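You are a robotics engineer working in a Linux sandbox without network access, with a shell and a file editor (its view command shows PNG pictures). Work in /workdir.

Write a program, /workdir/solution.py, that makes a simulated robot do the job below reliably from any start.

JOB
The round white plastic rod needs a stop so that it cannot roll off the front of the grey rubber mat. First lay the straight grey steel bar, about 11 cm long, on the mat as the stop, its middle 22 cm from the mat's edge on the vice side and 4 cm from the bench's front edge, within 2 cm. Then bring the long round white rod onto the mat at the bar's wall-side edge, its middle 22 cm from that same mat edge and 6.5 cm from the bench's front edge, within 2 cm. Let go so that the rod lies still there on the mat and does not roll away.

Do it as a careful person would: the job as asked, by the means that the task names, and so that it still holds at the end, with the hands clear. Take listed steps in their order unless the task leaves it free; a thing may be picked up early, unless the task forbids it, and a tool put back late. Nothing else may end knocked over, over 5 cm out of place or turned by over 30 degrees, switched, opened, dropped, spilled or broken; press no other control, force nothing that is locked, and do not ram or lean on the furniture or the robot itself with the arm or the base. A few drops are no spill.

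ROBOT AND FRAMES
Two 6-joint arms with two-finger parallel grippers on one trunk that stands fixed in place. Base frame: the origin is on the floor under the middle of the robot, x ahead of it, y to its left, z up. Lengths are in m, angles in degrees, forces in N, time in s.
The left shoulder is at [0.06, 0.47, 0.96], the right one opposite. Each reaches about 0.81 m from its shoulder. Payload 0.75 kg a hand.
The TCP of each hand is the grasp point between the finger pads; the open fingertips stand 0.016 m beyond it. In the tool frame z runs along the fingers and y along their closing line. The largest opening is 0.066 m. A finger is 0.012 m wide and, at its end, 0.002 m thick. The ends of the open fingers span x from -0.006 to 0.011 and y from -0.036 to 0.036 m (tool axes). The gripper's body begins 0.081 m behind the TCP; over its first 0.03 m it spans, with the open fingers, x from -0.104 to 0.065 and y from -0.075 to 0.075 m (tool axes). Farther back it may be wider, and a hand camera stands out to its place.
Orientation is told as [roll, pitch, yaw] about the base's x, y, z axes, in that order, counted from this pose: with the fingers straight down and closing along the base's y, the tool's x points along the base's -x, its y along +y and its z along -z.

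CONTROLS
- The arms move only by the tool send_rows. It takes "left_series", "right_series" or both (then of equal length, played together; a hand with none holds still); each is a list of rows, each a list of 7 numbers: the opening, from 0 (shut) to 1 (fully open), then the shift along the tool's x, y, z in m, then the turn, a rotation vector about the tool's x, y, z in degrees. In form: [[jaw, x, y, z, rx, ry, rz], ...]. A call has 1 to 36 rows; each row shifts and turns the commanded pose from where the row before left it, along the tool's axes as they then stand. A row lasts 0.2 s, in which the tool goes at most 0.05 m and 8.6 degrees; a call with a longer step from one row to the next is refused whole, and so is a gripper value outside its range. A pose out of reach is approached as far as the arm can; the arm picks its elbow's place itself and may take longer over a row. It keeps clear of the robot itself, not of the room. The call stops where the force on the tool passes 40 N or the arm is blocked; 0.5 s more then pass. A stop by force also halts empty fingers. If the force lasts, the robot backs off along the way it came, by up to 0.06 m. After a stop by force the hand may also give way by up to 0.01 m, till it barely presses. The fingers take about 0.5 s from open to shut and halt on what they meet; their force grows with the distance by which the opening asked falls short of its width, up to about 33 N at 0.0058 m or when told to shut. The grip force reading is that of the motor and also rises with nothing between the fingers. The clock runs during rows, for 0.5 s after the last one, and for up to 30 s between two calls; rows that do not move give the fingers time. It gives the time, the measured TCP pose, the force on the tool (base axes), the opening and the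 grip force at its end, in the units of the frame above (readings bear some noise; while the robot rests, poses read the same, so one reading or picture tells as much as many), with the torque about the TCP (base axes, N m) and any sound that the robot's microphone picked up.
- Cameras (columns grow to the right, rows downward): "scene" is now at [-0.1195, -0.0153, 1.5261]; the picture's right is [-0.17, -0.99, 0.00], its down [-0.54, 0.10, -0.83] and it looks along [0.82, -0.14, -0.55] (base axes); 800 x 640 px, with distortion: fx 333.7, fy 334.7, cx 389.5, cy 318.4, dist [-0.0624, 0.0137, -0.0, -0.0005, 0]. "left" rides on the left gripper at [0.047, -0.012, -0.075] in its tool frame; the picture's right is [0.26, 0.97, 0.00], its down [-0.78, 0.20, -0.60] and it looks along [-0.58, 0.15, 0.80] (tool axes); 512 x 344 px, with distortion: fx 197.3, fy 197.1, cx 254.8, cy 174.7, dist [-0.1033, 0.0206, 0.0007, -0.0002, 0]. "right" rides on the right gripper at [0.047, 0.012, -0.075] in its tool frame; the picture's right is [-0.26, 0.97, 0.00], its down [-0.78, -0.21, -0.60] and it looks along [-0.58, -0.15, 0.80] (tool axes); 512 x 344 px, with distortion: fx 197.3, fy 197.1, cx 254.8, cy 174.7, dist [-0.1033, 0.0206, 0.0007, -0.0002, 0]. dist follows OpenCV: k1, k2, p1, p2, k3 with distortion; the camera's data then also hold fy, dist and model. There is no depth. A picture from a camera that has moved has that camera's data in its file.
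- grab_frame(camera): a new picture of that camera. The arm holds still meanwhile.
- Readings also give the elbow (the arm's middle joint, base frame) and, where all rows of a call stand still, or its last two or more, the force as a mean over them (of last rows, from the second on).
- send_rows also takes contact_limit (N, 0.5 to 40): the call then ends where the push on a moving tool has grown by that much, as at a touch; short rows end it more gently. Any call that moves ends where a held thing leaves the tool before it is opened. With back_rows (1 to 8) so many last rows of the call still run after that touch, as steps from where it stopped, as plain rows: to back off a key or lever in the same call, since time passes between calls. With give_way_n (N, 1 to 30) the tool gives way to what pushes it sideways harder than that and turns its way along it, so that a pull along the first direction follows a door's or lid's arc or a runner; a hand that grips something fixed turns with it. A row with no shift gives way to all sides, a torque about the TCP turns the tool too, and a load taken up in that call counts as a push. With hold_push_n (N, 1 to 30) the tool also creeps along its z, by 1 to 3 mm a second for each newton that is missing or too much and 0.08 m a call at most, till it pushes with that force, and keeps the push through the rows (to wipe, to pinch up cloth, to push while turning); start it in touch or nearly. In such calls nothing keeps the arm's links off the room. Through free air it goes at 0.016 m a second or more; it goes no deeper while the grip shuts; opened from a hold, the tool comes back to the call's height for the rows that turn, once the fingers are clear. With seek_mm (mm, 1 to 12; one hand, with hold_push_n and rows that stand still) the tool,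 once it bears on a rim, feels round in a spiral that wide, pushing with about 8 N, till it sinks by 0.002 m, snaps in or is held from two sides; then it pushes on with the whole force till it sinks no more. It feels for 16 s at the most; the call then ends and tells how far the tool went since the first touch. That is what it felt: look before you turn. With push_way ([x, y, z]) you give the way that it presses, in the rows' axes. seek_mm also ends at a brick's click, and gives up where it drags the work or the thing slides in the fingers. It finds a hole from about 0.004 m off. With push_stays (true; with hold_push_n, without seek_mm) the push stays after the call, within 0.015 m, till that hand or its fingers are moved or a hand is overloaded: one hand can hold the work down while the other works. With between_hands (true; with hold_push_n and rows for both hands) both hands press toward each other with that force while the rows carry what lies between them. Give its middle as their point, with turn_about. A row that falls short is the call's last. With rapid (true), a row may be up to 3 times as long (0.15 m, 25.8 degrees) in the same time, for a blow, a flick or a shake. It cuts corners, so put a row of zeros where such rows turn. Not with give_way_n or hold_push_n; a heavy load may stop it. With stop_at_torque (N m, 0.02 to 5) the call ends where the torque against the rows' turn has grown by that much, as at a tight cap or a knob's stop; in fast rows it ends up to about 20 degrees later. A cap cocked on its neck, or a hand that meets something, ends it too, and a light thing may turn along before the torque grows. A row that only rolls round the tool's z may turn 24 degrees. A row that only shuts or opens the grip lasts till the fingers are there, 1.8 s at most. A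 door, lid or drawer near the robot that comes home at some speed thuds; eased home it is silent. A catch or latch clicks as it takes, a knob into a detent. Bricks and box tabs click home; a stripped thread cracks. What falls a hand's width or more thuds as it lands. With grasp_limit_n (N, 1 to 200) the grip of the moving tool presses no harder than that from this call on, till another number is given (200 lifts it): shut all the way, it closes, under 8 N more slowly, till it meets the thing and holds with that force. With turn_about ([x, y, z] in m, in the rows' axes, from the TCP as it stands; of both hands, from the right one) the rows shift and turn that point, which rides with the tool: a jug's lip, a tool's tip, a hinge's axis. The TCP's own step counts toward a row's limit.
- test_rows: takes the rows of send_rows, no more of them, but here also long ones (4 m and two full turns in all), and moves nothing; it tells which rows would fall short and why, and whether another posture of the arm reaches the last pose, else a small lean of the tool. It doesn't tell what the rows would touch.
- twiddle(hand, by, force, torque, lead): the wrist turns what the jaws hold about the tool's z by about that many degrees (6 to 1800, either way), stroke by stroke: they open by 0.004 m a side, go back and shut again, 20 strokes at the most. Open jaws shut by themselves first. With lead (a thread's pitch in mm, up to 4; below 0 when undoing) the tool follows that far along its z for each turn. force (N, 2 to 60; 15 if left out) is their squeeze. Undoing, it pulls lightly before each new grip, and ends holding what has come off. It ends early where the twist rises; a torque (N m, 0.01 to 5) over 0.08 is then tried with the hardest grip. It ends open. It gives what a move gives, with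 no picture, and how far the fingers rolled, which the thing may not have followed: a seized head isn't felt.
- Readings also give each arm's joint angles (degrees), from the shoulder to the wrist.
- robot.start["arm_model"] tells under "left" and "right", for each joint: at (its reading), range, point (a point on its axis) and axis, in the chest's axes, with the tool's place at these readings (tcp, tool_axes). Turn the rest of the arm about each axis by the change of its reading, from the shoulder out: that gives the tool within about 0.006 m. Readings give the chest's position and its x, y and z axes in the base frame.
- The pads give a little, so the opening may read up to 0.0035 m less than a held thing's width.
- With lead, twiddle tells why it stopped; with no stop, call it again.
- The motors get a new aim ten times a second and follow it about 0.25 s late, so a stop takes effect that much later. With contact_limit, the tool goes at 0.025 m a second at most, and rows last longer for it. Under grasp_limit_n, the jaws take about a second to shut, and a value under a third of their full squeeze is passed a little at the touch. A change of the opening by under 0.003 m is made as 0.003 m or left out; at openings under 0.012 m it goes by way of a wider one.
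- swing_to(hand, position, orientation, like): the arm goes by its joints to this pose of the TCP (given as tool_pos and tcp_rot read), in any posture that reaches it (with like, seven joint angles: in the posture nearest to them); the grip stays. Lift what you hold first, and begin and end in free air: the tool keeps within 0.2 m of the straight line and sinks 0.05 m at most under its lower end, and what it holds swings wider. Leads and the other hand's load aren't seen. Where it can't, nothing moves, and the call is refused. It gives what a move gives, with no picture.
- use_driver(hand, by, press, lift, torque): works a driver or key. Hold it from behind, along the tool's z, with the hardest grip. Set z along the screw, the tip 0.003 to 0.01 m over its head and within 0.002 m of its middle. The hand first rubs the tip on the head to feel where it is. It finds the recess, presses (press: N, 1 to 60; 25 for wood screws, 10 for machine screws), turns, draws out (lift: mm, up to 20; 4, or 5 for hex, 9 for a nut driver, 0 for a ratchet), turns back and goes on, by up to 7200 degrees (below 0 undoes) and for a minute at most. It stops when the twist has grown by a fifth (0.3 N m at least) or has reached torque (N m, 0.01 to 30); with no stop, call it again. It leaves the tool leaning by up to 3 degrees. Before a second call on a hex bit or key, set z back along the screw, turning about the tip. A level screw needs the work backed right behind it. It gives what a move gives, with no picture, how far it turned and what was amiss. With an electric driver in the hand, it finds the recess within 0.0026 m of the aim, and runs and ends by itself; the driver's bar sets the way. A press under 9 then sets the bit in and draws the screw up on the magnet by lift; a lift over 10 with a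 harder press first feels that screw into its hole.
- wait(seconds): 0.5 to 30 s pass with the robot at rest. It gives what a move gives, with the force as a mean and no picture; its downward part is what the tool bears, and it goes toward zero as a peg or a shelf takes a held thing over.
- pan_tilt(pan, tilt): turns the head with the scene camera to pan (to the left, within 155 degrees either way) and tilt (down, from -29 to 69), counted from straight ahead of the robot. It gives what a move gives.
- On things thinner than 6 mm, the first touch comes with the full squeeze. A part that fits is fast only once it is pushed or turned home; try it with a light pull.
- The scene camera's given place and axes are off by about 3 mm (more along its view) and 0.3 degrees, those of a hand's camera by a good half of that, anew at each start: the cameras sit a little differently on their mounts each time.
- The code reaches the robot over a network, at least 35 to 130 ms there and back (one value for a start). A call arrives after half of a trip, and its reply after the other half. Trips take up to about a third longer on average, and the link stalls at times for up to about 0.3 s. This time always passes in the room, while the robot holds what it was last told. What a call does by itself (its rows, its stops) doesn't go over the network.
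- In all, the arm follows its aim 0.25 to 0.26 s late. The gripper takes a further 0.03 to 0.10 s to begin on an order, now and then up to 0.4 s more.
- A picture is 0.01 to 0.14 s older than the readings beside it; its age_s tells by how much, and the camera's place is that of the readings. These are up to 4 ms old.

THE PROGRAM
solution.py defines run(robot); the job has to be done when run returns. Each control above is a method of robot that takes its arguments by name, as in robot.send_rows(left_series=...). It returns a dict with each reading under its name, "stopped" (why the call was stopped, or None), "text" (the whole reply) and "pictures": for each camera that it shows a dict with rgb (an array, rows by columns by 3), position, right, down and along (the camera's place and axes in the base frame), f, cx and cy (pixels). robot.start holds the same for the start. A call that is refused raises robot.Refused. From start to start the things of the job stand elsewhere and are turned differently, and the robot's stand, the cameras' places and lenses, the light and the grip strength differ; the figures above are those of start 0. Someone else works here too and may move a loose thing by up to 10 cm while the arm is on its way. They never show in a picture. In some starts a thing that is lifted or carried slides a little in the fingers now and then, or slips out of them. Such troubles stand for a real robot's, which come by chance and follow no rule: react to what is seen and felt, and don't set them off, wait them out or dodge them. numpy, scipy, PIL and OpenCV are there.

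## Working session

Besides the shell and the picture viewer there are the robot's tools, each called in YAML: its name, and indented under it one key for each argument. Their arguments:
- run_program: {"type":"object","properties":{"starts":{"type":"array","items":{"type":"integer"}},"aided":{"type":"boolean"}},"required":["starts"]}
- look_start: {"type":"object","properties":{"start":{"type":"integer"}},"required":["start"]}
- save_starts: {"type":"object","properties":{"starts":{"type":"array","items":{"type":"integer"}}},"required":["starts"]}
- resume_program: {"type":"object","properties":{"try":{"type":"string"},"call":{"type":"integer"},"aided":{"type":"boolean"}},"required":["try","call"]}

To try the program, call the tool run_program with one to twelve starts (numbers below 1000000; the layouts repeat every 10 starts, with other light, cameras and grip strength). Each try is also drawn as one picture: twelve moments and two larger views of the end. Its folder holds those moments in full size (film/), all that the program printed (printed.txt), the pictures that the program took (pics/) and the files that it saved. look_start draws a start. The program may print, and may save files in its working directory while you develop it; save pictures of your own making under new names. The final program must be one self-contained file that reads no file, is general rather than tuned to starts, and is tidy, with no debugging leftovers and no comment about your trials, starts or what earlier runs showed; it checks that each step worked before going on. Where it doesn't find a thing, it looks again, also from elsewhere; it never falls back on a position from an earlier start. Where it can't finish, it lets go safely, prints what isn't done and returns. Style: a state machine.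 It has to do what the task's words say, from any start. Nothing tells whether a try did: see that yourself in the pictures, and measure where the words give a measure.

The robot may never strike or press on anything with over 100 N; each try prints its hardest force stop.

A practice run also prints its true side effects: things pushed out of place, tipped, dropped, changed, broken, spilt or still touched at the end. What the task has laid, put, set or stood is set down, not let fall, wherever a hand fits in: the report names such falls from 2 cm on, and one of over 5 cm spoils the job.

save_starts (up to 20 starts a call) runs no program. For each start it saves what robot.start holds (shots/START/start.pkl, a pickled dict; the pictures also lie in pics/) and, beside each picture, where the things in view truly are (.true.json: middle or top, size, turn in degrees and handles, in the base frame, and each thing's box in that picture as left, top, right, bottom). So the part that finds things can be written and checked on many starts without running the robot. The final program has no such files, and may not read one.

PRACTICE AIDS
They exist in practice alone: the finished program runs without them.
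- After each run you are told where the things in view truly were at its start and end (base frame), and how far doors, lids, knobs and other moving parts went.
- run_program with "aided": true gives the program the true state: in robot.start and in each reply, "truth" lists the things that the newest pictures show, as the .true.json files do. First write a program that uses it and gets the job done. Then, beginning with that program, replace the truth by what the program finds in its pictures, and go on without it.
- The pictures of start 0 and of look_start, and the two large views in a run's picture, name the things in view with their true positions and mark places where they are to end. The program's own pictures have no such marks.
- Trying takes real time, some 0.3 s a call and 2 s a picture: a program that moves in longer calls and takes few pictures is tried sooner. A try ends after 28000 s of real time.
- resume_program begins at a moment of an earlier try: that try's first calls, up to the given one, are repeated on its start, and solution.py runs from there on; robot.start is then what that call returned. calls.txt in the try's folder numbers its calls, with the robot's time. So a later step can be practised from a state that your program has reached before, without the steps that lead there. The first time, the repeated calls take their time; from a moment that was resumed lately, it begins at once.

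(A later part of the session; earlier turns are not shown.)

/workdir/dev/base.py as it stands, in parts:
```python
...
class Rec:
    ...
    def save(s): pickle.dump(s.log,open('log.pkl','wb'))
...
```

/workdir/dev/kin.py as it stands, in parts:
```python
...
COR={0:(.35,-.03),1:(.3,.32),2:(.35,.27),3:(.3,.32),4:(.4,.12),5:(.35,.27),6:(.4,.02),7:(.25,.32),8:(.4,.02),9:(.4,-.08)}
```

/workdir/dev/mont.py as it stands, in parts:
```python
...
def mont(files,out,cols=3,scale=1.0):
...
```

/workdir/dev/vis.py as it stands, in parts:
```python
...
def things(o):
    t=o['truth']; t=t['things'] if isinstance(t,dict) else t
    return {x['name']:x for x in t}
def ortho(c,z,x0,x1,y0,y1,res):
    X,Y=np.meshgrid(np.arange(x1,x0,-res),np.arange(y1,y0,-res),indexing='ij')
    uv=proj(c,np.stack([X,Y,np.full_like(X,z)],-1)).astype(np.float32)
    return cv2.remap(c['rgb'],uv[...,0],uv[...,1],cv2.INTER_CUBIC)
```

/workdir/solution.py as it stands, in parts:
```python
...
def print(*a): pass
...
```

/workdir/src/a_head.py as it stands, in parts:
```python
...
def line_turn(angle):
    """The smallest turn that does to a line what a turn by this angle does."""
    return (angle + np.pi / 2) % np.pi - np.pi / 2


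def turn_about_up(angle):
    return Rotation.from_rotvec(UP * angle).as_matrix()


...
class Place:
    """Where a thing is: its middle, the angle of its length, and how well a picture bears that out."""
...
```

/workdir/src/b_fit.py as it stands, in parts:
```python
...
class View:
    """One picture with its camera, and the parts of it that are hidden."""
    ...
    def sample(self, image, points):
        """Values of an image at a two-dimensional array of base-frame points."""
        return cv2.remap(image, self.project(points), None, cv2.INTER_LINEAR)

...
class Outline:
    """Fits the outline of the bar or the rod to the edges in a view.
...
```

```bash
cd /workdir && cat dev/base.py dev/kin.py dev/vis.py dev/mont.py dev/t_hand.py; cat solution.py | tail -120
```

```text
import time, pickle
import numpy as np, cv2
from scipy.spatial.transform import Rotation as Rot
R0=np.diag([-1.,1,-1])
def rpy2R(r): return Rot.from_euler('xyz',r,degrees=True).as_matrix()@R0
def R2rpy(R): return Rot.from_matrix(R@R0).as_euler('xyz',degrees=True)
class Rec:
    def __init__(s,robot):
        s.r=robot; s.log=[('start',{},robot.start)]; s.last=robot.start; s.start=robot.start
        s.cmd={h:(np.array(robot.start[h+'_tool_pos']),rpy2R(robot.start[h+'_tcp_rot'])) for h in('left','right')}
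        s.jaw={'left':1.,'right':1.}
    def call(s,name,**k):
        t=time.time(); o=getattr(s.r,name)(**k); s.log.append((name,k,o))
        if 'left_tool_pos' in o: s.last=o
        print('#',len(s.log)-1,name,'real %.1f'%(time.time()-t),'t',o.get('time'),'stopped',o.get('stopped'),'pics',list(o.get('pictures',{})))
        return o
    def save(s): pickle.dump(s.log,open('log.pkl','wb'))
    def move(s,h,p=None,R=None,jaw=None,step=0.03,rest=2,**k):
        p0,Ra=s.cmd[h]; p=p0 if p is None else np.array(p,float); R=Ra if R is None else R
        if jaw is not None: s.jaw[h]=jaw
        rv=Rot.from_matrix(Ra.T@R).as_rotvec()
        n=max(1,int(np.ceil(max(np.linalg.norm(p-p0)/step,np.degrees(np.linalg.norm(rv))/7))))
        rows=[];Rc=Ra
        for i in range(n):
            rows.append([s.jaw[h],*map(float,Rc.T@(p-p0)/n),*map(float,np.degrees(rv)/n)]); Rc=Rc@Rot.from_rotvec(rv/n).as_matrix()
        rows+=[[s.jaw[h],0,0,0,0,0,0]]*rest
        o=s.call('send_rows',**{h+'_series':rows},**k); s.cmd[h]=(p,R)
        print('   cmd',p.round(4),R2rpy(R).round(1),'got',o[h+'_tool_pos'],o[h+'_tcp_rot'],'d',((np.array(o[h+'_tool_pos'])-p)*1000).round(1),'F',o[h+'_contact_force'],'w',o[h+'_grip_width'],o[h+'_grasp_force'],'q',o[h+'_joint angles'])
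        return o
def truth(o,name):
    t=o['truth']; t=t['things'] if isinstance(t,dict) else t
    for x in t:
        if x['name']==name: return x
class Kin:
    def __init__(s,start,h):
        m=start['arm_model'][h]; keep=[i for i,a in enumerate(m['axis']) if np.linalg.norm(a)>.5]; s.keep=keep
        C=np.array(start['chest axes']).T; o=np.array(start['chest position'])
        s.at=np.radians(np.array(m['at'])[keep]); s.pt=np.array(m['point'])[keep]@C.T+o
        ax=np.array(m['axis'])[keep]@C.T; s.ax=ax/np.linalg.norm(ax,axis=1)[:,None]
        s.p=C@np.array(m['tcp'])+o; s.R=Rot.from_matrix(C@np.array(m['tool_axes']).T).as_matrix()
    def fk(s,q):
        A=np.eye(3);t=np.zeros(3);pts=[];axs=[]
        for a,p,d in zip(s.ax,s.pt,q-s.at):
            pts.append(A@p+t);axs.append(A@a);M=cv2.Rodrigues(a*d)[0];t=t+A@(p-M@p);A=A@M
        p=A@s.p+t;axs=np.array(axs);pts=np.array(pts)
        return p,A@s.R,np.vstack([np.cross(axs,p-pts).T,axs.T]),pts
    def ik(s,p,R,q):
        q=q.copy()
        for _ in range(40):
            a,B,J,_p=s.fk(q);e=np.r_[p-a,cv2.Rodrigues(R@B.T)[0].ravel()]
            if np.abs(e).max()<1e-6:break
            d=np.linalg.solve(J.T@J+1e-6*np.eye(6),J.T@e);q+=d*min(1,.3/np.abs(d).max())
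        return q
    def q(s,o,h): return np.radians(np.array(o[h+'_joint angles'])[s.keep])
def gripR(a,lean,tilt=0):
    a=np.array([a[0],a[1],0.]);z=np.array([0,0,-1.]);y=np.cross(z,a)
    R=np.column_stack([a,y,z]); 
    return R@Rot.from_euler('XY',[tilt,-lean],degrees=True).as_matrix()
SH={'left':np.array([.06,.47,.96]),'right':np.array([.06,-.47,.96])}
def span(h,p,R): return np.linalg.norm(p-.2*R[:,2]-SH[h])
def pull(h,p,R,lim=.585):
    p=np.array(p,float);w=p-.2*R[:,2]-SH[h];r=np.hypot(*w[:2]);m=np.sqrt(lim**2-w[2]**2)
    if r>m:p[:2]-=w[:2]*(1-m/r)
    return p
def best(h,p,a):
    b=None
    for l in range(0,36,2):
        for t in range(-12,13,2):
            R=gripR(a,l,t);d=span(h,p,R)
            if d>.592:continue
            c=(l/20)**2+(t/7)**2+(max(0,d-.56)/.02)**2
            if b is None or c<b[0]:b=(c,l,t,d)
    return b
COR={0:(.35,-.03),1:(.3,.32),2:(.35,.27),3:(.3,.32),4:(.4,.12),5:(.35,.27),6:(.4,.02),7:(.25,.32),8:(.4,.02),9:(.4,-.08)}
import numpy as np, cv2, pickle, json
from PIL import Image
def proj(c,P):
    P=np.asarray(P,float); R=np.array([c['right'],c['down'],c['along']]); q=(P-c['position'])@R.T
    x=q[...,0]/q[...,2];y=q[...,1]/q[...,2];k1,k2,p1,p2,k3=c['dist'];r2=x*x+y*y
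    g=1+k1*r2+k2*r2*r2+k3*r2**3
    return np.stack([c['f']*(x*g+2*p1*x*y+p2*(r2+2*x*x))+c['cx'],c['fy']*(y*g+p1*(r2+2*y*y)+2*p2*x*y)+c['cy']],-1)
def boxedges(t):
    c=np.array(t['centre']);s=np.array(t['size'])/2;a=np.radians(t['yaw'])
    if 'foot_top_z' in t: c[2]=np.mean(t['foot_top_z'])
    R=np.array([[np.cos(a),-np.sin(a),0],[np.sin(a),np.cos(a),0],[0,0,1]])
    V=np.array([[i,j,k] for i in(-1,1) for j in(-1,1) for k in(-1,1)])
    return [(c+R@(V[i]*s),c+R@(V[j]*s)) for i in range(8) for j in range(i) if abs(V[i]-V[j]).sum()==2]
def draw(img,c,edges,col,S=1):
    for a,b in edges:
        P=np.linspace(a,b,20); ok=(P-c['position'])@c['along']>0.3*np.linalg.norm(P-c['position'],axis=1)
        if ok.sum()<2: continue
        uv=(proj(c,P[ok])+.5)*S-.5
        cv2.polylines(img,[np.round(uv*16).astype(np.int32)],False,col,1,cv2.LINE_AA,4)
def up(c,S): return cv2.resize(c['rgb'],None,fx=S,fy=S,interpolation=cv2.INTER_CUBIC)
def things(o):
    t=o['truth']; t=t['things'] if isinstance(t,dict) else t
    return {x['name']:x for x in t}
def ortho(c,z,x0,x1,y0,y1,res):
    X,Y=np.meshgrid(np.arange(x1,x0,-res),np.arange(y1,y0,-res),indexing='ij')
    uv=proj(c,np.stack([X,Y,np.full_like(X,z)],-1)).astype(np.float32)
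    return cv2.remap(c['rgb'],uv[...,0],uv[...,1],cv2.INTER_CUBIC)
import sys
from PIL import Image, ImageDraw
def mont(files,out,cols=3,scale=1.0):
    ims=[Image.open(f).convert('RGB') if isinstance(f,str) else Image.fromarray(f) for f in files]
    ims=[i.resize((int(i.width*scale),int(i.height*scale)),Image.LANCZOS) for i in ims]
    w=max(i.width for i in ims);h=max(i.height for i in ims)
    M=Image.new('RGB',(w*cols,h*((len(ims)+cols-1)//cols)))
    for k,i in enumerate(ims):
        if isinstance(files[k],str): ImageDraw.Draw(i).text((3,3),'/'.join(files[k].split('/')[-3::2]),fill=(255,255,0))
        M.paste(i,((k%cols)*w,(k//cols)*h))
    M.save(out)
if __name__=='__main__': mont(sys.argv[4:],sys.argv[1],int(sys.argv[2]),float(sys.argv[3]))
import sys,time,pickle; sys.path.insert(0,'dev')
import os; os.environ['OPENBLAS_NUM_THREADS']='1'
src=open('src/a_head.py').read()+open('src/b_fit.py').read(); exec(src)
from vis import things; from mont import mont
R0=np.diag([-1.,1,-1])
def handview(c,o,h):
    v=View(c); p=np.array(o[h+'_tool_pos']);R=Rotation.from_euler('xyz',o[h+'_tcp_rot'],degrees=True).as_matrix()@R0;w=o[h+'_grip_width']
    for sg in(1,-1):
        for V in(FINGER_WEDGE,FINGER_ROOT): v.hide(p+((V+[0,w/2,0])*[1,sg,1])@R.T,4)
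    return v
def drawfit(im,v,O,col=(255,0,0)):
    for a,b,w in O.edges(O.guess[None]):
        uv=v.project(np.linspace(a[0],b[0],12)); cv2.polylines(im,[np.round(uv*16).astype(np.int32)],False,col,1,cv2.LINE_AA,4)
if __name__=='__main__':
  runs=[f'runs/003_start{s}' for s in(1,2,3,5,7)]+[f'runs/004_start{s}' for s in(0,4,6,8,9)]
  np.set_printoptions(precision=1,suppress=True,linewidth=200); ims=[]
  for f in runs:
    L=pickle.load(open(f+'/log.pkl','rb')); T=things(L[0][2])
    for th,nm,idx in((BAR,'tarnished steel bar',(11,13,15)),(ROD,'long white rod',(18,20,22))):
        s=''
        for i in idx:
            T.update(things(L[i][2])); c=L[i][2]['pictures']['left']; v=handview(c,L[i-1][2],'left'); t=T[nm]
            e=Place(np.array([*t['centre'][:2],.88+th.height/2]),np.radians(t['yaw']+180)); t0=time.time()
            O=Outline(v,th,e,(.004,.06,.06)); P=O.fit(.03,.025,.2)
            s+=' | %.2f '%P.score+' '.join('%5.1f'%x for x in O.guess*[1e3,1e3,57.3,1e3,57.3,57.3])
            im=c['rgb'].copy(); im[v.clear==0,2]=120; drawfit(im,v,O); ims.append(im)
        print(f[-6:],th.name[-3:],s,'%.1fs'%(time.time()-t0))
  mont(ims[0:6]+ims[-18:-12]+ims[-12:-9]+ims[-6:-3],'pics/m.png',6,.62)
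import time, pickle
import numpy as np, cv2
from scipy.spatial.transform import Rotation as Rot
R0=np.diag([-1.,1,-1])
def rpy2R(r): return Rot.from_euler('xyz',r,degrees=True).as_matrix()@R0
def R2rpy(R): return Rot.from_matrix(R@R0).as_euler('xyz',degrees=True)
class Rec:
    def __init__(s,robot):
        s.r=robot; s.log=[('start',{},robot.start)]; s.last=robot.start; s.start=robot.start
        s.cmd={h:(np.array(robot.start[h+'_tool_pos']),rpy2R(robot.start[h+'_tcp_rot'])) for h in('left','right')}
        s.jaw={'left':1.,'right':1.}
    def call(s,name,**k):
        t=time.time(); o=getattr(s.r,name)(**k); s.log.append((name,k,o))
        if 'left_tool_pos' in o: s.last=o
        print('#',len(s.log)-1,name,'real %.1f'%(time.time()-t),'t',o.get('time'),'stopped',o.get('stopped'),'pics',list(o.get('pictures',{})))
        return o
    def save(s): pickle.dump(s.log,open('log.pkl','wb'))
    def move(s,h,p=None,R=None,jaw=None,step=0.03,rest=2,**k):
        p0,Ra=s.cmd[h]; p=p0 if p is None else np.array(p,float); R=Ra if R is None else R
        if jaw is not None: s.jaw[h]=jaw
        rv=Rot.from_matrix(Ra.T@R).as_rotvec()
        n=max(1,int(np.ceil(max(np.linalg.norm(p-p0)/step,np.degrees(np.linalg.norm(rv))/7))))
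        rows=[];Rc=Ra
        for i in range(n):
            rows.append([s.jaw[h],*map(float,Rc.T@(p-p0)/n),*map(float,np.degrees(rv)/n)]); Rc=Rc@Rot.from_rotvec(rv/n).as_matrix()
        rows+=[[s.jaw[h],0,0,0,0,0,0]]*rest
        o=s.call('send_rows',**{h+'_series':rows},**k); s.cmd[h]=(p,R)
        print('   cmd',p.round(4),R2rpy(R).round(1),'got',o[h+'_tool_pos'],o[h+'_tcp_rot'],'d',((np.array(o[h+'_tool_pos'])-p)*1000).round(1),'F',o[h+'_contact_force'],'w',o[h+'_grip_width'],o[h+'_grasp_force'],'q',o[h+'_joint angles'])
        return o
def truth(o,name):
    t=o['truth']; t=t['things'] if isinstance(t,dict) else t
    for x in t:
        if x['name']==name: return x
class Kin:
    def __init__(s,start,h):
        m=start['arm_model'][h]; keep=[i for i,a in enumerate(m['axis']) if np.linalg.norm(a)>.5]; s.keep=keep
        C=np.array(start['chest axes']).T; o=np.array(start['chest position'])
        s.at=np.radians(np.array(m['at'])[keep]); s.pt=np.array(m['point'])[keep]@C.T+o
        ax=np.array(m['axis'])[keep]@C.T; s.ax=ax/np.linalg.norm(ax,axis=1)[:,None]
        s.p=C@np.array(m['tcp'])+o; s.R=Rot.from_matrix(C@np.array(m['tool_axes']).T).as_matrix()
    def fk(s,q):
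        A=np.eye(3);t=np.zeros(3);pts=[];axs=[]
        for a,p,d in zip(s.ax,s.pt,q-s.at):
            pts.append(A@p+t);axs.append(A@a);M=cv2.Rodrigues(a*d)[0];t=t+A@(p-M@p);A=A@M
        p=A@s.p+t;axs=np.array(axs);pts=np.array(pts)
        return p,A@s.R,np.vstack([np.cross(axs,p-pts).T,axs.T]),pts
    def ik(s,p,R,q):
        q=q.copy()
        for _ in range(40):
            a,B,J,_p=s.fk(q);e=np.r_[p-a,cv2.Rodrigues(R@B.T)[0].ravel()]
            if np.abs(e).max()<1e-6:break
            d=np.linalg.solve(J.T@J+1e-6*np.eye(6),J.T@e);q+=d*min(1,.3/np.abs(d).max())
        return q
    def q(s,o,h): return np.radians(np.array(o[h+'_joint angles'])[s.keep])
def gripR(a,lean,tilt=0):
    a=np.array([a[0],a[1],0.]);z=np.array([0,0,-1.]);y=np.cross(z,a)
    R=np.column_stack([a,y,z]); 
    return R@Rot.from_euler('XY',[tilt,-lean],degrees=True).as_matrix()
SH={'left':np.array([.06,.47,.96]),'right':np.array([.06,-.47,.96])}
def span(h,p,R): return np.linalg.norm(p-.2*R[:,2]-SH[h])
def pull(h,p,R,lim=.585):
    p=np.array(p,float);w=p-.2*R[:,2]-SH[h];r=np.hypot(*w[:2]);m=np.sqrt(lim**2-w[2]**2)
    if r>m:p[:2]-=w[:2]*(1-m/r)
    return p
def best(h,p,a):
    b=None
    for l in range(0,36,2):
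        for t in range(-12,13,2):
            R=gripR(a,l,t);d=span(h,p,R)
            if d>.592:continue
            c=(l/20)**2+(t/7)**2+(max(0,d-.56)/.02)**2
            if b is None or c<b[0]:b=(c,l,t,d)
    return b
COR={0:(.35,-.03),1:(.3,.32),2:(.35,.27),3:(.3,.32),4:(.4,.12),5:(.35,.27),6:(.4,.02),7:(.25,.32),8:(.4,.02),9:(.4,-.08)}
def print(*a): pass
def run(robot):
    r=Rec(robot)
    try:
        A={'left':[0,1],'right':[0,-1]}
        def park(h):
            p,R=r.cmd[h]; r.move(h,pull(h,[p[0],p[1],max(p[2],1.10)],R,.595),jaw=1)
            r.move(h,[.28,SH[h][1],1.14],gripR(A[h],0))
        park('left');park('right')
        r.call('pan_tilt',pan=0,tilt=50); o=r.call('grab_frame',camera='scene')
        bar=np.array(truth(o,'tarnished steel bar')['centre']); rod=np.array(truth(o,'long white rod')['centre']); g=truth(robot.start,'air die grinder')['centre']
        cx,cy=g[0]-.152,g[1]+.113
        r.call('pan_tilt',pan=float(np.degrees(np.arctan2(cy,cx+.25))),tilt=48); o=r.call('grab_frame',camera='scene')
        for h in('left','right'):
            first=True
            for n,p in(('bar',bar),('rod',rod),('relay',np.array([cx+.06,0,0])),('goal',np.array([cx+.05,cy-.22,0]))):
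                if n=='relay' and not cy<.15: continue
                p=np.array([p[0],p[1],.9]); b=best(h,p,A[h]); print('PLAN',h,n,b)
                if b is None or b[0]>6: continue
                R=gripR(A[h],b[1],b[2])
                if first: r.move(h,pull(h,[p[0],p[1],1.11],R),R); first=False
                r.move(h,pull(h,p+[0,.03*A[h][1],.085],R),R,jaw=1); r.call('grab_frame',camera=h)
                r.move(h,pull(h,p+[0,0,.05],R,.595),R); r.call('grab_frame',camera=h)
                r.move(h,pull(h,p+[0,0,.035],R,.595),R,jaw=.7); r.call('grab_frame',camera=h)
                r.move(h,pull(h,p+[0,0,.08],R,.595),R)
            if not first:
                p,R=r.cmd[h]; r.move(h,pull(h,[p[0],p[1],1.11],R)); park(h)
        r.call('grab_frame',camera='scene')
    finally: r.save()
```

```bash
cd /workdir && cat > dev/show.py <<'E'
import sys,pickle; sys.path.insert(0,'dev')
from vis import *; from mont import mont
from kin import COR
runs={s:f'runs/003_start{s}' for s in(1,2,3,5,7)}; runs.update({s:f'runs/004_start{s}' for s in(0,4,6,8,9)})
ims=[]
for s in range(10):
    L=pickle.load(open(runs[s]+'/log.pkl','rb')); c=L[8][2]['pictures']['scene']; x,y=COR[s]
    ims.append(ortho(c,.884,x-.08,x+.32,y-.45,y+.45,.0015))
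mont(ims,'pics/m.png',3,1)
L=pickle.load(open(runs[0]+'/log.pkl','rb')); Image.fromarray(L[6][2]['pictures']['scene']['rgb']).save('pics/a.png')
E
python dev/show.py
```

```text
Traceback (most recent call last):
  File "/workdir/dev/show.py", line 3, in <module>
    from kin import COR
  File "/workdir/dev/kin.py", line 26, in <module>
    SH={'left':np.array([.06,.47,.96]),'right':np.array([.06,-.47,.96])}
               ^^
NameError: name 'np' is not defined
```

View /workdir/pics/m.png

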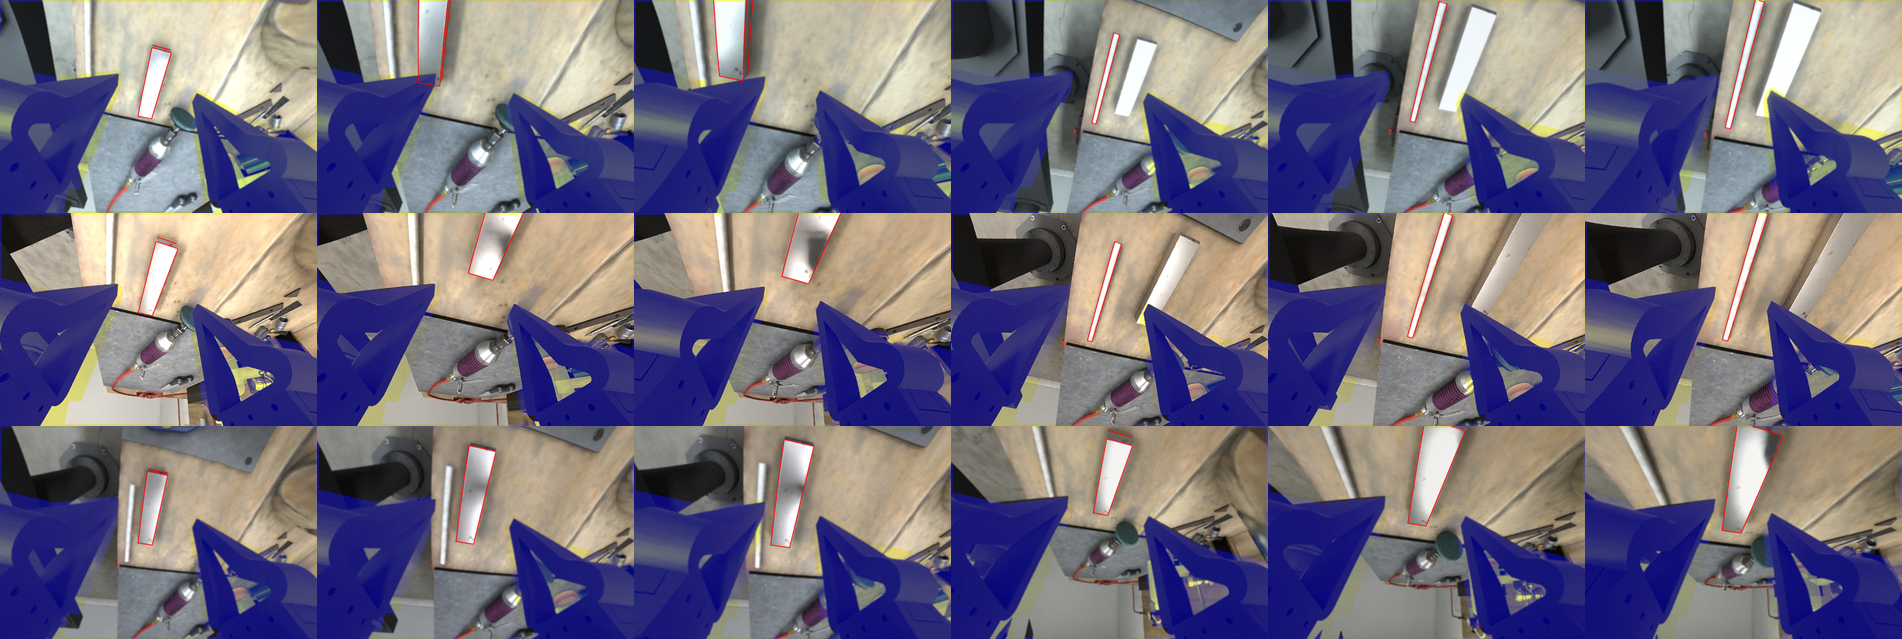

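View /workdir/pics/a.png

```text
The path /workdir/pics/a.png does not exist. Please provide a valid path.
```

```bash
cd /workdir && sed -i '1i import numpy as np, cv2\nfrom scipy.spatial.transform import Rotation as Rot' dev/kin.py && python dev/show.py
```

```text
(no output)
```

View /workdir/pics/m.png

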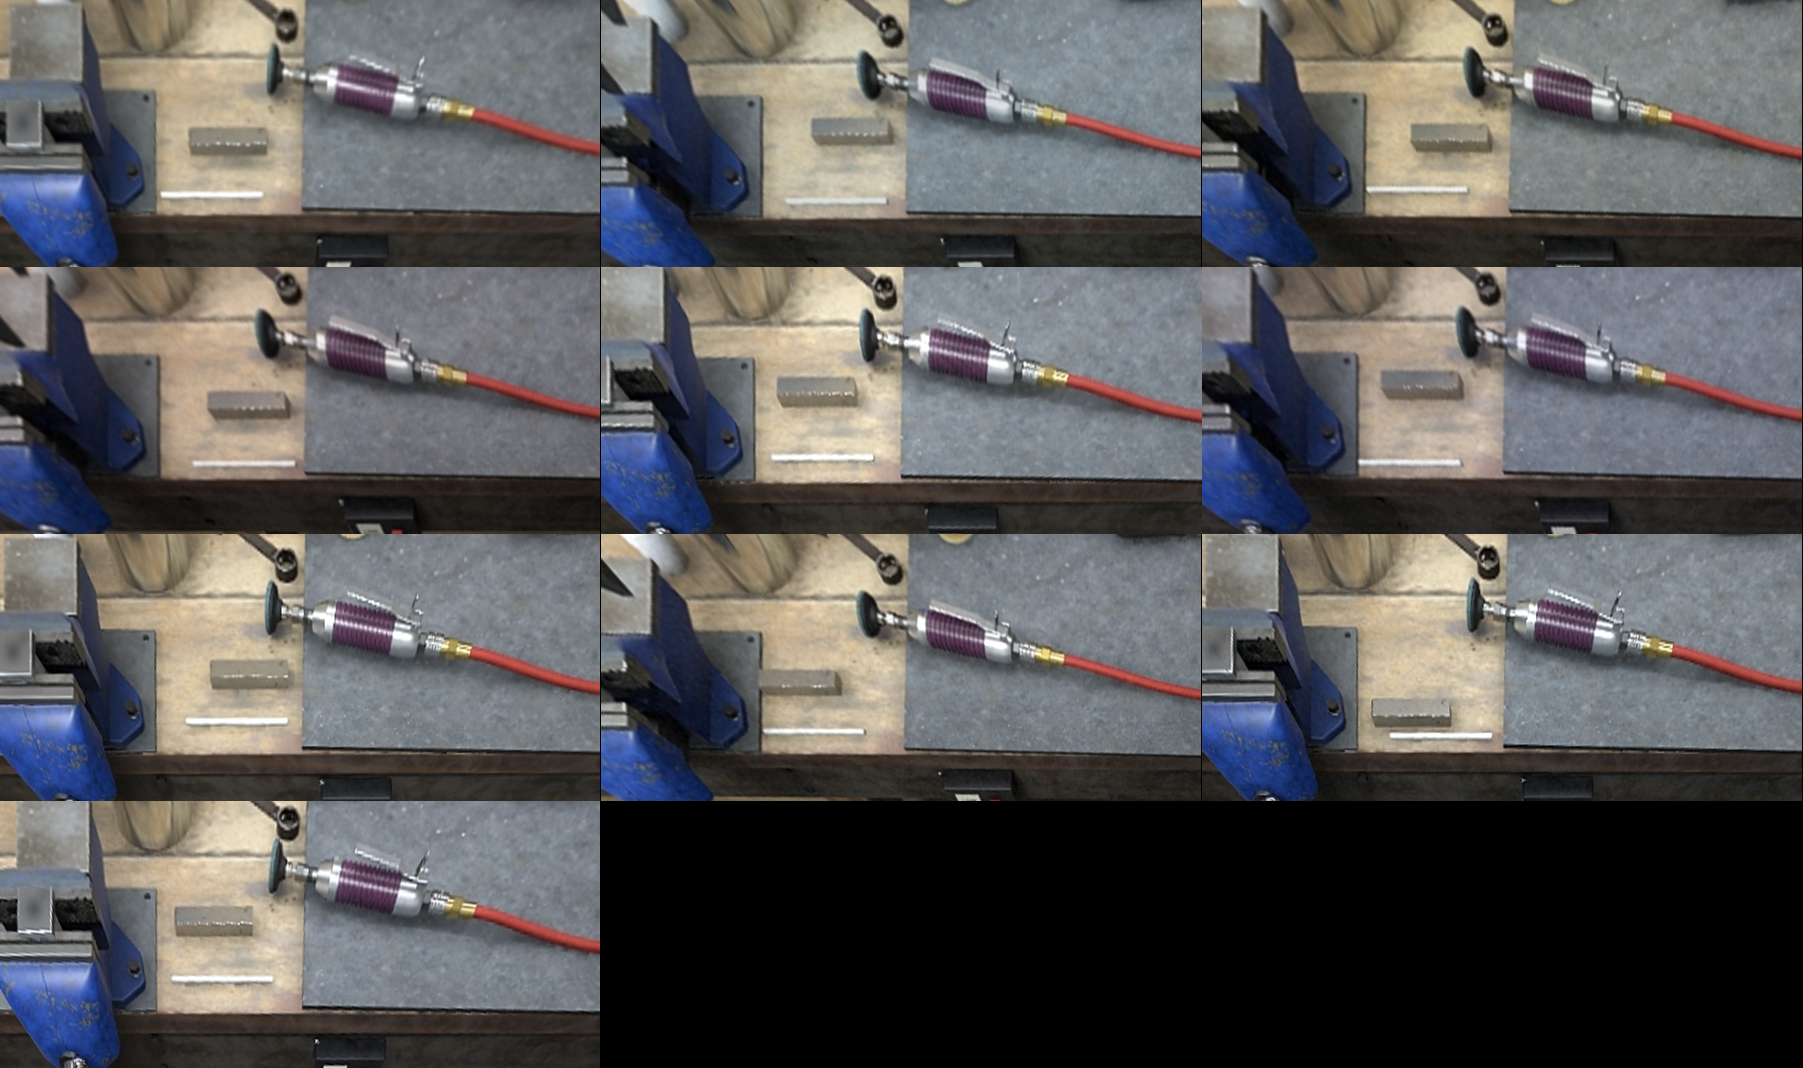

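View /workdir/pics/a.png

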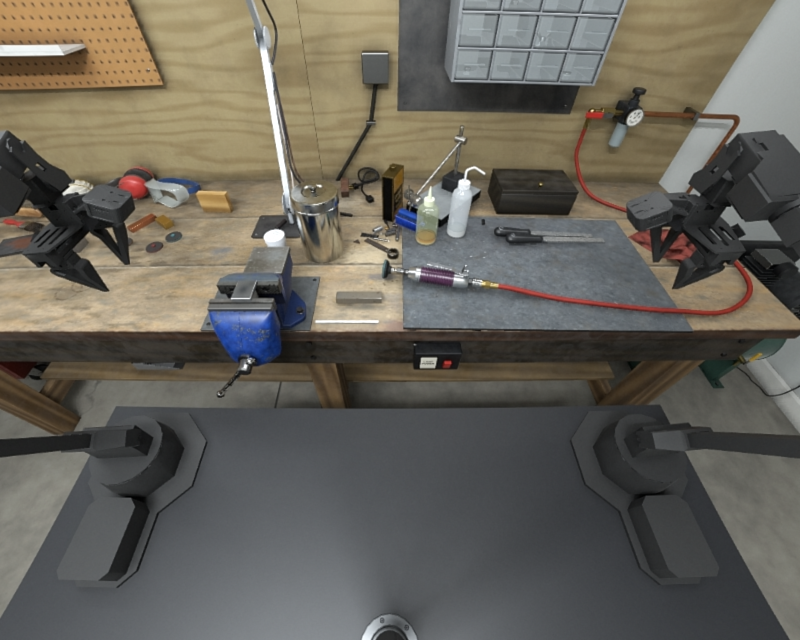

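```bash
cd /workdir && ls runs/004_start9 runs/004_start9/film && python - <<'E'
import sys,pickle; sys.path.insert(0,'dev')
import numpy as np
from vis import *
L=pickle.load(open('runs/004_start9/log.pkl','rb')); s=L[0][2]
print(s['arm_model']['left'])
for i in (10,12,14,16): print(i,L[i][2]['left_tool_pos'],L[i][2]['left_tcp_rot'],L[i][2]['left_elbow'],L[i][2]['left_joint angles'])
T=things(s); T.update(things(L[8][2]))
for k,t in T.items():
    c=t.get('centre') or t.get('top')
    if c and abs(c[1]-.1)<.4 and c[0]<.85: print(k,np.round(np.array(c)-[.4,-.08,0],3),t.get('size'),t.get('yaw'),t.get('foot_top_z'))
E
```

```text
runs/004_start9:
calls.txt
film
film.png
log.pkl
pics
printed.txt
solution.py

runs/004_start9/film:
00_0s.png
01_5s.png
02_11s.png
03_12s.png
04_18s.png
05_30s.png
06_36s.png
07_47s.png
08_53s.png
09_61s.png
10_71s.png
11_71s.png
{'at': [-27.47, 2.32, 0.0, 91.92, -0.1, 87.49, -27.44], 'range': [[-175.0, 175.0], [-104.0, 70.0], [0.0, 0.0], [2.0, 178.0], [-175.0, 175.0], [-105.0, 126.0], [-175.0, 175.0]], 'point': [[0.06, 0.47, -0.0481], [0.06, 0.47, 0.0], [0.06, 0.47, 0.0], [0.1236, 0.5031, 0.2973], [0.3005, 0.5951, 0.2825], [0.389, 0.6411, 0.2751], [0.3861, 0.6398, 0.1704]], 'axis': [[0.0, 0.0, -1.0], [-0.4613, 0.8872, 0.0], [0.0, 0.0, 0.0], [-0.4613, 0.8872, 0.0], [-0.8848, -0.4601, 0.074], [-0.4612, 0.8873, 0.0018], [0.0277, 0.0124, 0.9995]], 'slides': [False, False, False, False, False, False, False], 'tcp': [0.3835, 0.6386, 0.0755], 'tool_axes': [[-0.9996, -0.001, 0.0269], [-0.0014, 0.9999, -0.0124], [-0.0269, -0.0124, -0.9996]]}
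10 [0.5252, 0.0797, 0.9814] [4.2, -26.7, -92.0] [0.264, 0.335, 1.143] [33.5, 41.9, 0.0, 45.0, 20.7, 75.6, -59.6]
12 [0.5284, 0.0537, 0.9443] [4.1, -26.7, -92.0] [0.273, 0.3181, 1.118] [35.5, 47.6, 0.0, 41.6, 20.4, 72.9, -58.5]
14 [0.5303, 0.0531, 0.9321] [4.7, -26.9, -92.0] [0.273, 0.3181, 1.118] [35.5, 47.7, 0.0, 43.9, 20.5, 70.1, -59.3]
16 [0.5272, 0.0512, 0.9746] [4.7, -26.8, -92.2] [0.2728, 0.316, 1.117] [35.9, 47.9, 0.0, 35.3, 19.6, 77.8, -56.2]
tarnished steel bar [0.128 0.128 0.889] [0.115, 0.025, 0.019] -90.0 [0.88, 0.899]
long white rod [0.047 0.116 0.884] [0.152, 0.008, 0.008] -90.0 [0.88, 0.888]
throttle lever [ 0.151 -0.119  0.942] None None None
coupler locking sleeve [ 0.134 -0.196  0.908] None None None
air hose coupler [ 0.13  -0.217  0.908] [0.022, 0.019, 0.064] -12.0 [0.898, 0.917]
air die grinder [ 0.152 -0.114  0.912] [0.041, 0.049, 0.185] -12.0 [0.887, 0.937]
lamp power switch [-0.021 -0.12   0.767] None None None
grinder spindle [0.181 0.016 0.909] None None None
aluminium workpiece [-0.02   0.315  1.023] [0.038, 0.052, 0.036] -90.0 [1.005, 1.041]
vice tommy bar [-0.129  0.36   0.882] None None None
vice jaw [-0.032  0.317  0.955] None None None
vice handle [-0.126  0.318  0.933] None None None
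throttle safety catch [ 0.143 -0.157  0.948] None None None
```

View /workdir/runs/004_start9/film/05_30s.png

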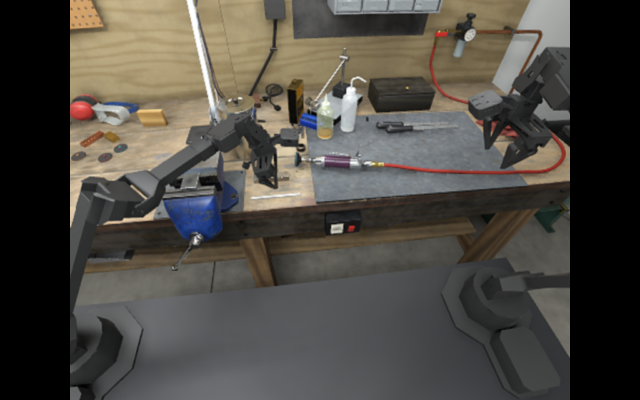

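```bash
cd /workdir && cat > src/c_scene.py <<'E'


# ---------------------------------------------------------------- the bench

@dataclass(frozen=True)
class Bench:
    """The corner where the mat's edge meets the front edge, the angle of u, and v of the vice's foot."""
    corner: np.ndarray
    angle: float
    vice: float = np.inf

    def point(self, u, v, z):
        return self.corner + np.stack(np.broadcast_arrays(u, v, z), -1) @ turn_about_up(self.angle).T

    def coordinates(self, points):
        return (points - self.corner) @ turn_about_up(self.angle)

    def surface(self, point):
        return MAT_Z if self.coordinates(point)[1] < 0 else BENCH_Z

    def place(self, thing, u, v):
        """The thing lying here, parallel to the front edge."""
        return Place(self.point(u, v, (MAT_Z if v < 0 else BENCH_Z) + thing.height / 2), self.angle + np.pi / 2)

    def obstacles(self):
        """Boxes in bench coordinates: the vice's jaws, body and foot, and the tools farther back on the bench."""
        v = min(self.vice, 2.0)
        return np.array([[(-0.150, v + 0.030, 0.0), (0.020, v + 0.170, 1.005)],
                         [(-0.045, v + 0.070, 0.0), (0.010, v + 0.125, 1.042)],
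                         [(0.020, v + 0.050, 0.0), (0.170, v + 0.150, 1.005)],
                         [(0.010, v + 0.018, 0.0), (0.130, v + 0.180, 0.910)],
                         [(0.112, -0.500, 0.0), (0.240, -0.020, 0.945)],
                         [(0.147, -0.020, 0.0), (0.240, 0.050, 0.955)],
                         [(0.238, 0.150, 0.0), (0.400, 0.300, 1.090)]])


def plan_view(view, bench, us, vs, z):
    """The picture redrawn from above, rows along u and columns along v, as logarithms of its colours."""
    points = bench.point(us[:, None], vs[None], z)
    return np.log(view.sample(view.rgb, points) + 15), view.sample(view.clear, points) > 0.5


def warmth(photo):
    return photo[..., 0] - photo[..., 2]


def box_means(image, cell):
    """A function that gives, for every cell, the image's mean over a box placed relative to that cell."""
    def mean(u0, u1, v0, v1):
        rows, columns = max(round((u1 - u0) / cell), 1), max(round((v1 - v0) / cell), 1)
        blurred = cv2.blur(image, (columns, rows), anchor=(0, 0))
        return np.roll(blurred, (-round(u0 / cell), -round(v0 / cell)), (0, 1))
    return mean


def rough_bench(view):
    """The one spot with warm wood to its left, even grey mat to its right and darkness in front."""
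    cell = 0.004
    us, vs = np.arange(0.05, 0.95, cell), np.arange(-1.1, 1.1, cell)
    wood, mat = (0.0, 0.10, 0.0, 0.16), (0.0, 0.08, -0.30, 0.0)
    found = []
    for angle in np.radians([-12, -6, 0, 6, 12]):
        frame = Bench(np.zeros(3), angle)
        photo, shown = plan_view(view, frame, us, vs, BENCH_Z)
        light, warm = box_means(photo.mean(-1), cell), box_means(warmth(photo), cell)
        mottle = np.sqrt(np.maximum(box_means(warmth(photo) ** 2, cell)(*mat) - warm(*mat) ** 2, 0))
        signs = [warm(*wood) - warm(*mat) - 2 * mottle,
                 light(0.0, 0.02, 0.0, 0.16) - light(-0.02, 0.0, 0.0, 0.16),
                 light(0.01, 0.04, -0.30, 0.0) - light(-0.03, 0.0, -0.30, 0.0),
                 box_means(shown.astype(np.float32), cell)(-0.04, 0.10, -0.30, 0.16) > 0.9]
        score = np.prod(np.maximum(signs, 0), 0)
        row, column = np.unravel_index(np.argmax(score), score.shape)
        found.append((score[row, column], Bench(frame.point(us[row], vs[column], 0.0), angle)))
    score, bench = max(found, key=lambda item: item[0])
    return bench if score > 0.02 else None


def steepest_rise(profiles, positions):
    """Where each column of profiles rises most steeply."""
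    return positions[np.argmax(cv2.Sobel(cv2.GaussianBlur(profiles, (1, 0), 1.5), -1, 0, 1, ksize=1), 0)]


def find_bench(view):
    bench = rough_bench(view)
    if bench is None:
        return None
    near = np.arange(-0.025, 0.025, 0.001)
    wood, mat = (np.median(warmth(plan_view(view, bench, near + 0.05, vs, BENCH_Z)[0]))
                 for vs in (np.arange(0.02, 0.16, 0.004), np.arange(-0.30, -0.02, 0.004)))
    wooden = (wood + mat) / 2

    vs = np.arange(-1.0, 0.9, 0.005)
    photo, shown = plan_view(view, bench, near, vs, BENCH_Z)
    light = photo.mean(-1)
    usable = shown.all(0) & (warmth(photo)[-12:].mean(0) > wooden) & (light[-12:].mean(0) - light[:12].mean(0) > 0.5)
    if usable.sum() < 20:
        return None
    front = np.column_stack([vs, steepest_rise(light, near)])[usable].astype(np.float32)
    dv, du, v, u = cv2.fitLine(front, cv2.DIST_WELSCH, 0.002, 1e-5, 1e-5).ravel().astype(float)
    bench = Bench(bench.point(u - v * du / dv, 0.0, 0.0), bench.angle - np.arctan(du / dv))

    edge_z = BENCH_Z if bench.coordinates(view.position)[1] > 0 else MAT_Z
    photo, shown = plan_view(view, bench, np.arange(0.01, 0.30, 0.004), near, edge_z)
    usable = shown.all(1) & (warmth(photo)[:, -8:].mean(1) > wooden) & (warmth(photo)[:, :8].mean(1) < wooden)
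    if usable.sum() < 15:
        return None
    side = np.median(steepest_rise(np.ascontiguousarray(warmth(photo).T), near)[usable])
    bench = replace(bench, corner=bench.point(0.0, side, 0.0))

    vs = np.arange(0.05, 0.50, 0.002)
    photo, _ = plan_view(view, bench, np.arange(0.02, 0.17, 0.002), vs, BENCH_Z)
    covered = np.mean(warmth(photo) > wooden, 0) < 0.25
    return replace(bench, vice=vs[np.argmax(covered)] if covered.any() else np.inf)


def strip_contrast(photo, cell, thing):
    """For every cell, how well an even strip of the thing's size, lying along the rows, stands out there."""
    half = thing.length / 2
    if thing is ROD:
        blue = box_means(np.ascontiguousarray(photo[..., 2]), cell)
        beside = np.maximum(blue(-0.012, -0.008, 0, cell), blue(0.010, 0.014, 0, cell))
        ridge = box_means(np.clip(blue(-cell, 2 * cell, 0, cell) - beside, -0.1, 0.35), cell)
        beyond = ridge(0, cell, half + 0.006, half + 0.036) + ridge(0, cell, -half - 0.036, -half - 0.006)
        return ridge(0, cell, -half, half) - 0.4 * np.maximum(beyond, 0)
    colours = np.dstack([photo.mean(-1), 2 * warmth(photo), 2 * (photo[..., 1] - photo.mean(-1))])
    mean = box_means(colours, cell)
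    core = (-0.012, 0.012, -half + 0.005, half - 0.005)
    inside = mean(*core)
    mottle = np.sqrt(np.maximum(box_means(colours ** 2, cell)(*core) - inside ** 2, 0).sum(-1))
    around = [(-0.036, -0.026, -half, half), (0.024, 0.034, -half, half),
              (-0.012, 0.012, half + 0.008, half + 0.020), (-0.012, 0.012, -half - 0.020, -half - 0.008)]
    steps = np.sort([np.linalg.norm(mean(*box) - inside, axis=-1) for box in around], 0)
    return (steps[0] + steps[1]) / 2 / (0.1 + mottle) * (np.abs(inside[..., 2]) < 0.12)


def likely_places(view, bench, thing, count=4):
    """The few places between the vice and the middle of the mat that look most like the thing."""
    cell, size = 0.002, 440
    steps = (np.arange(size) - size / 2) * cell
    centre = bench.point(0.10, -0.06, 0.0)
    height = (BENCH_Z + MAT_Z + thing.height) / 2
    photo, _ = plan_view(view, Bench(centre, bench.angle), steps, steps, height)
    found = []
    for turn in np.arange(-90, 90, 3.0):
        frame = Bench(centre, bench.angle + np.radians(turn))
        turned = cv2.warpAffine(photo, cv2.getRotationMatrix2D((size / 2, size / 2), -turn, 1), (size, size),
                                borderMode=cv2.BORDER_REPLICATE)
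        points = frame.point(steps[:, None], steps[None], 0.0)
        u, v, _ = np.moveaxis(bench.coordinates(points), -1, 0)
        score = strip_contrast(turned, cell, thing) * (u > 0) * (u < 0.26) * (v > -0.40) * (v < min(bench.vice, 0.30))
        peaks = np.argwhere((score == cv2.dilate(score, np.ones((15, 31)))) & (score > 0.6 * score.max()) & (score > 0))
        found += [Place(points[i, j] + UP * (bench.surface(points[i, j]) + thing.height / 2),
                        frame.angle + np.pi / 2, score[i, j]) for i, j in peaks]
    places = []
    for place in sorted(found, key=lambda place: -place.score):
        if len(places) < count and all(np.linalg.norm(place.middle - other.middle) > 0.02 for other in places):
            places.append(place)
    return places
E
cat > dev/t_scene.py <<'E'
import sys,time,pickle; sys.path.insert(0,'dev')
import os; os.environ['OPENBLAS_NUM_THREADS']='1'
exec(''.join(open(f'src/{n}.py').read() for n in('a_head','b_fit','c_scene')))
from vis import things; from mont import mont; from kin import COR
np.set_printoptions(precision=1,suppress=True,linewidth=200)
runs={s:f'runs/003_start{s}' for s in(1,2,3,5,7)}; runs.update({s:f'runs/004_start{s}' for s in(0,4,6,8,9)})
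for s in range(10):
    L=pickle.load(open(runs[s]+'/log.pkl','rb')); T=things(L[0][2]); T.update(things(L[6][2]))
    for i in (6,8):
        v=View(L[i][2]['pictures']['scene']); t0=time.time(); b=find_bench(v)
        if b is None: print(s,i,None); continue
        out='%d %d c %s a %.2f vice %.3f %.1fs'%(s,i,(b.corner[:2]-COR[s])*1e3,np.degrees(b.angle),b.vice,time.time()-t0)
        if i==8:
          for th,nm in((BAR,'tarnished steel bar'),(ROD,'long white rod')):
            t0=time.time(); out+='\n    '+th.name[-3:]
            for p in likely_places(v,b,th):
                P=Outline(v,th,p,(.001,.01,.01)).fit(.012,.008,.08)
                out+=' | %.2f %.2f %s %.0f'%(p.score,P.score,(P.middle[:2]-T[nm]['centre'][:2])*1e3,np.degrees(line_turn(P.angle-np.pi/2)))
            out+=' %.1fs'%(time.time()-t0)
        print(out)
E
python dev/t_scene.py
```

```text
0 6 c [ 1. -6.] a 0.12 vice 0.228 0.2s
0 8 c [ 1. -5.] a 0.10 vice 0.226 0.1s
    bar | 1.95 0.58 [ -25.4 -551.1] -9 | 1.94 0.27 [149.5 -11.8] 10 | 1.50 0.59 [ -10.  -480.3] -11 | 1.49 0.18 [-118.5 -150.4] -30 5.6s
    rod | 0.34 0.76 [3.  3.3] 0 | 0.27 0.75 [ 152.7 -221. ] -14 | 0.25 0.52 [ 142.7 -265.6] -15 | 0.25 0.52 [ 142.6 -265.6] -15 1.4s
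1 6 c [ -5.9 -10. ] a 0.20 vice 0.224 0.1s
1 8 c [ -4.7 -10. ] a 0.29 vice 0.226 0.1s
    bar | 2.15 0.37 [ -53.9 -533.3] -5 | 2.05 0.35 [-20.2 146.4] -78 | 2.04 0.22 [121.9   9.4] 13 | 1.83 0.06 [ -81.8 -460.2] 52 4.2s
    rod | 0.19 0.59 [-3.3 -1.3] 0 | 0.19 0.48 [ 128.5 -274. ] -11 | 0.15 0.44 [ 147.  -183.3] -15 | 0.14 0.32 [ 156.3 -143. ] -15 1.2s
2 6 c [ -1.7 -12.5] a -0.43 vice 0.226 0.1s
2 8 c [ -2.2 -14. ] a -0.30 vice 0.228 0.1s
    bar | 2.19 0.10 [ -75.9 -519.6] 41 | 2.06 0.25 [138.   -3.7] 10 | 1.85 0.39 [ -5.6 132.4] -79 | 1.82 0.09 [ -72.4 -461.4] 50 4.1s
    rod | 0.30 0.73 [ 0.9 -4.2] -0 | 0.20 0.39 [ 117.8 -313.6] -13 | 0.20 0.48 [ 125.4 -278.5] -11 | 0.18 0.52 [ 136.4 -223.5] -13 1.2s
3 6 c [  1.3 -12. ] a 0.16 vice 0.226 0.1s
3 8 c [  4.2 -10. ] a 0.11 vice 0.228 0.1s
    bar | 2.19 0.39 [ -24.9 -536. ] -4 | 2.01 0.38 [ 18.  142.8] -84 | 1.99 0.31 [158.7   7.4] 11 | 1.94 0.46 [132.4 -53.4] -57 4.3s
    rod | 0.31 0.76 [ 7.  -0.1] 0 | 0.20 0.48 [ 143.9 -260.2] -10 | 0.14 0.34 [ 1.  88.1] 8 | 0.14 0.47 [ 162.8 -181.6] -18 1.3s
4 6 c [ 0.7 -2. ] a 0.21 vice 0.226 0.1s
4 8 c [ 0.1 -2. ] a 0.19 vice 0.228 0.1s
    bar | 2.13 0.13 [ -84.8 -540.2] 46 | 1.94 0.26 [126.1 -22.2] 9 | 1.74 0.34 [-21.4 111.1] -85 | 1.69 0.19 [ -66.1 -488.5] 29 5.7s
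    rod | 0.29 0.69 [2.5 7.2] -0 | 0.26 0.68 [ 146.5 -194.4] -13 | 0.23 0.58 [ 156.5 -150. ] -13 | 0.22 0.48 [ 134.6 -251.3] -10 1.8s
5 6 c [ 6.4 -8. ] a -0.15 vice 0.226 0.1s
5 8 c [ 5.7 -4. ] a -0.25 vice 0.228 0.1s
    bar | 2.15 0.26 [128.2 -24.6] 13 | 2.10 0.12 [ -86.9 -544.1] 40 | 1.85 0.36 [-11.6 111.4] -84 | 1.84 0.61 [6.7 2.2] -1 4.9s
    rod | 0.32 0.75 [8.7 4.7] -0 | 0.20 0.55 [ 8.7 32.7] -3 | 0.19 0.44 [ 154.  -258.6] -10 | 0.18 0.47 [ 144.1 -306.3] -11 1.3s
6 6 c [-6.3 -4. ] a 0.15 vice 0.226 0.1s
6 8 c [-6.7 -5. ] a 0.12 vice 0.226 0.1s
    bar | 2.05 0.50 [ -52.2 -562.7] -9 | 1.96 0.21 [134.8  21.7] 11 | 1.71 0.20 [ -56.1 -451.7] 24 | 1.61 0.31 [-89.7  81.2] -20 4.4s
    rod | 0.34 0.73 [-4.6  2.8] 0 | 0.30 0.72 [ 127.1 -181.8] -13 | 0.26 0.72 [ 127.1 -181.8] -13 | 0.23 0.58 [ 115.  -232.5] -15 1.2s
7 6 c [-3.9 -7. ] a -0.37 vice 0.226 0.1s
7 8 c [-8. -8.] a -0.29 vice 0.226 0.1s
    bar | 2.14 0.26 [143.2 -67.2] 10 | 2.12 0.13 [ -73.2 -573.5] 44 | 2.06 0.32 [ 5.8 65.9] -86 | 1.79 0.11 [ -74.9 -521.9] 36 4.5s
    rod | 0.34 0.79 [-5.9  0.9] -1 | 0.24 0.55 [ 112.6 -303.8] -12 | 0.23 0.59 [ 130.9 -214.1] -14 | 0.20 0.52 [ 140.3 -173.6] -14 1.4s
8 6 c [-4. -4.] a -0.09 vice 0.226 0.1s
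8 8 c [-4. -3.] a -0.09 vice 0.226 0.1s
    bar | 2.10 0.50 [  13.2 -586.5] -9 | 1.94 0.22 [204.9 -37.5] 0 | 1.75 0.21 [   5.7 -510.5] 23 | 1.70 0.58 [-3.3  3.2] -1 4.2s
    rod | 0.35 0.80 [-1.4  3.3] -0 | 0.29 0.71 [ 155.1 -176.3] -13 | 0.22 0.52 [ 143.6 -229.2] -11 | 0.20 0.48 [ 136.4 -265.6] -12 1.4s
9 6 c [ 5. -5.] a 0.00 vice 0.226 0.1s
9 8 c [ 5. -6.] a -0.00 vice 0.226 0.1s
    bar | 2.09 0.51 [ -56.2 -591.5] -10 | 1.93 0.21 [129.7 -34.6] 11 | 1.68 0.15 [ -71.6 -502.5] 38 | 1.63 0.19 [-99.8 -74.4] 18 4.2s
    rod | 0.30 0.67 [7.5 1.3] -0 | 0.28 0.71 [ 138.1 -208.5] -13 | 0.24 0.58 [ 126.6 -254.9] -14 | 0.22 0.71 [ 138.1 -208.5] -13 1.2s
```

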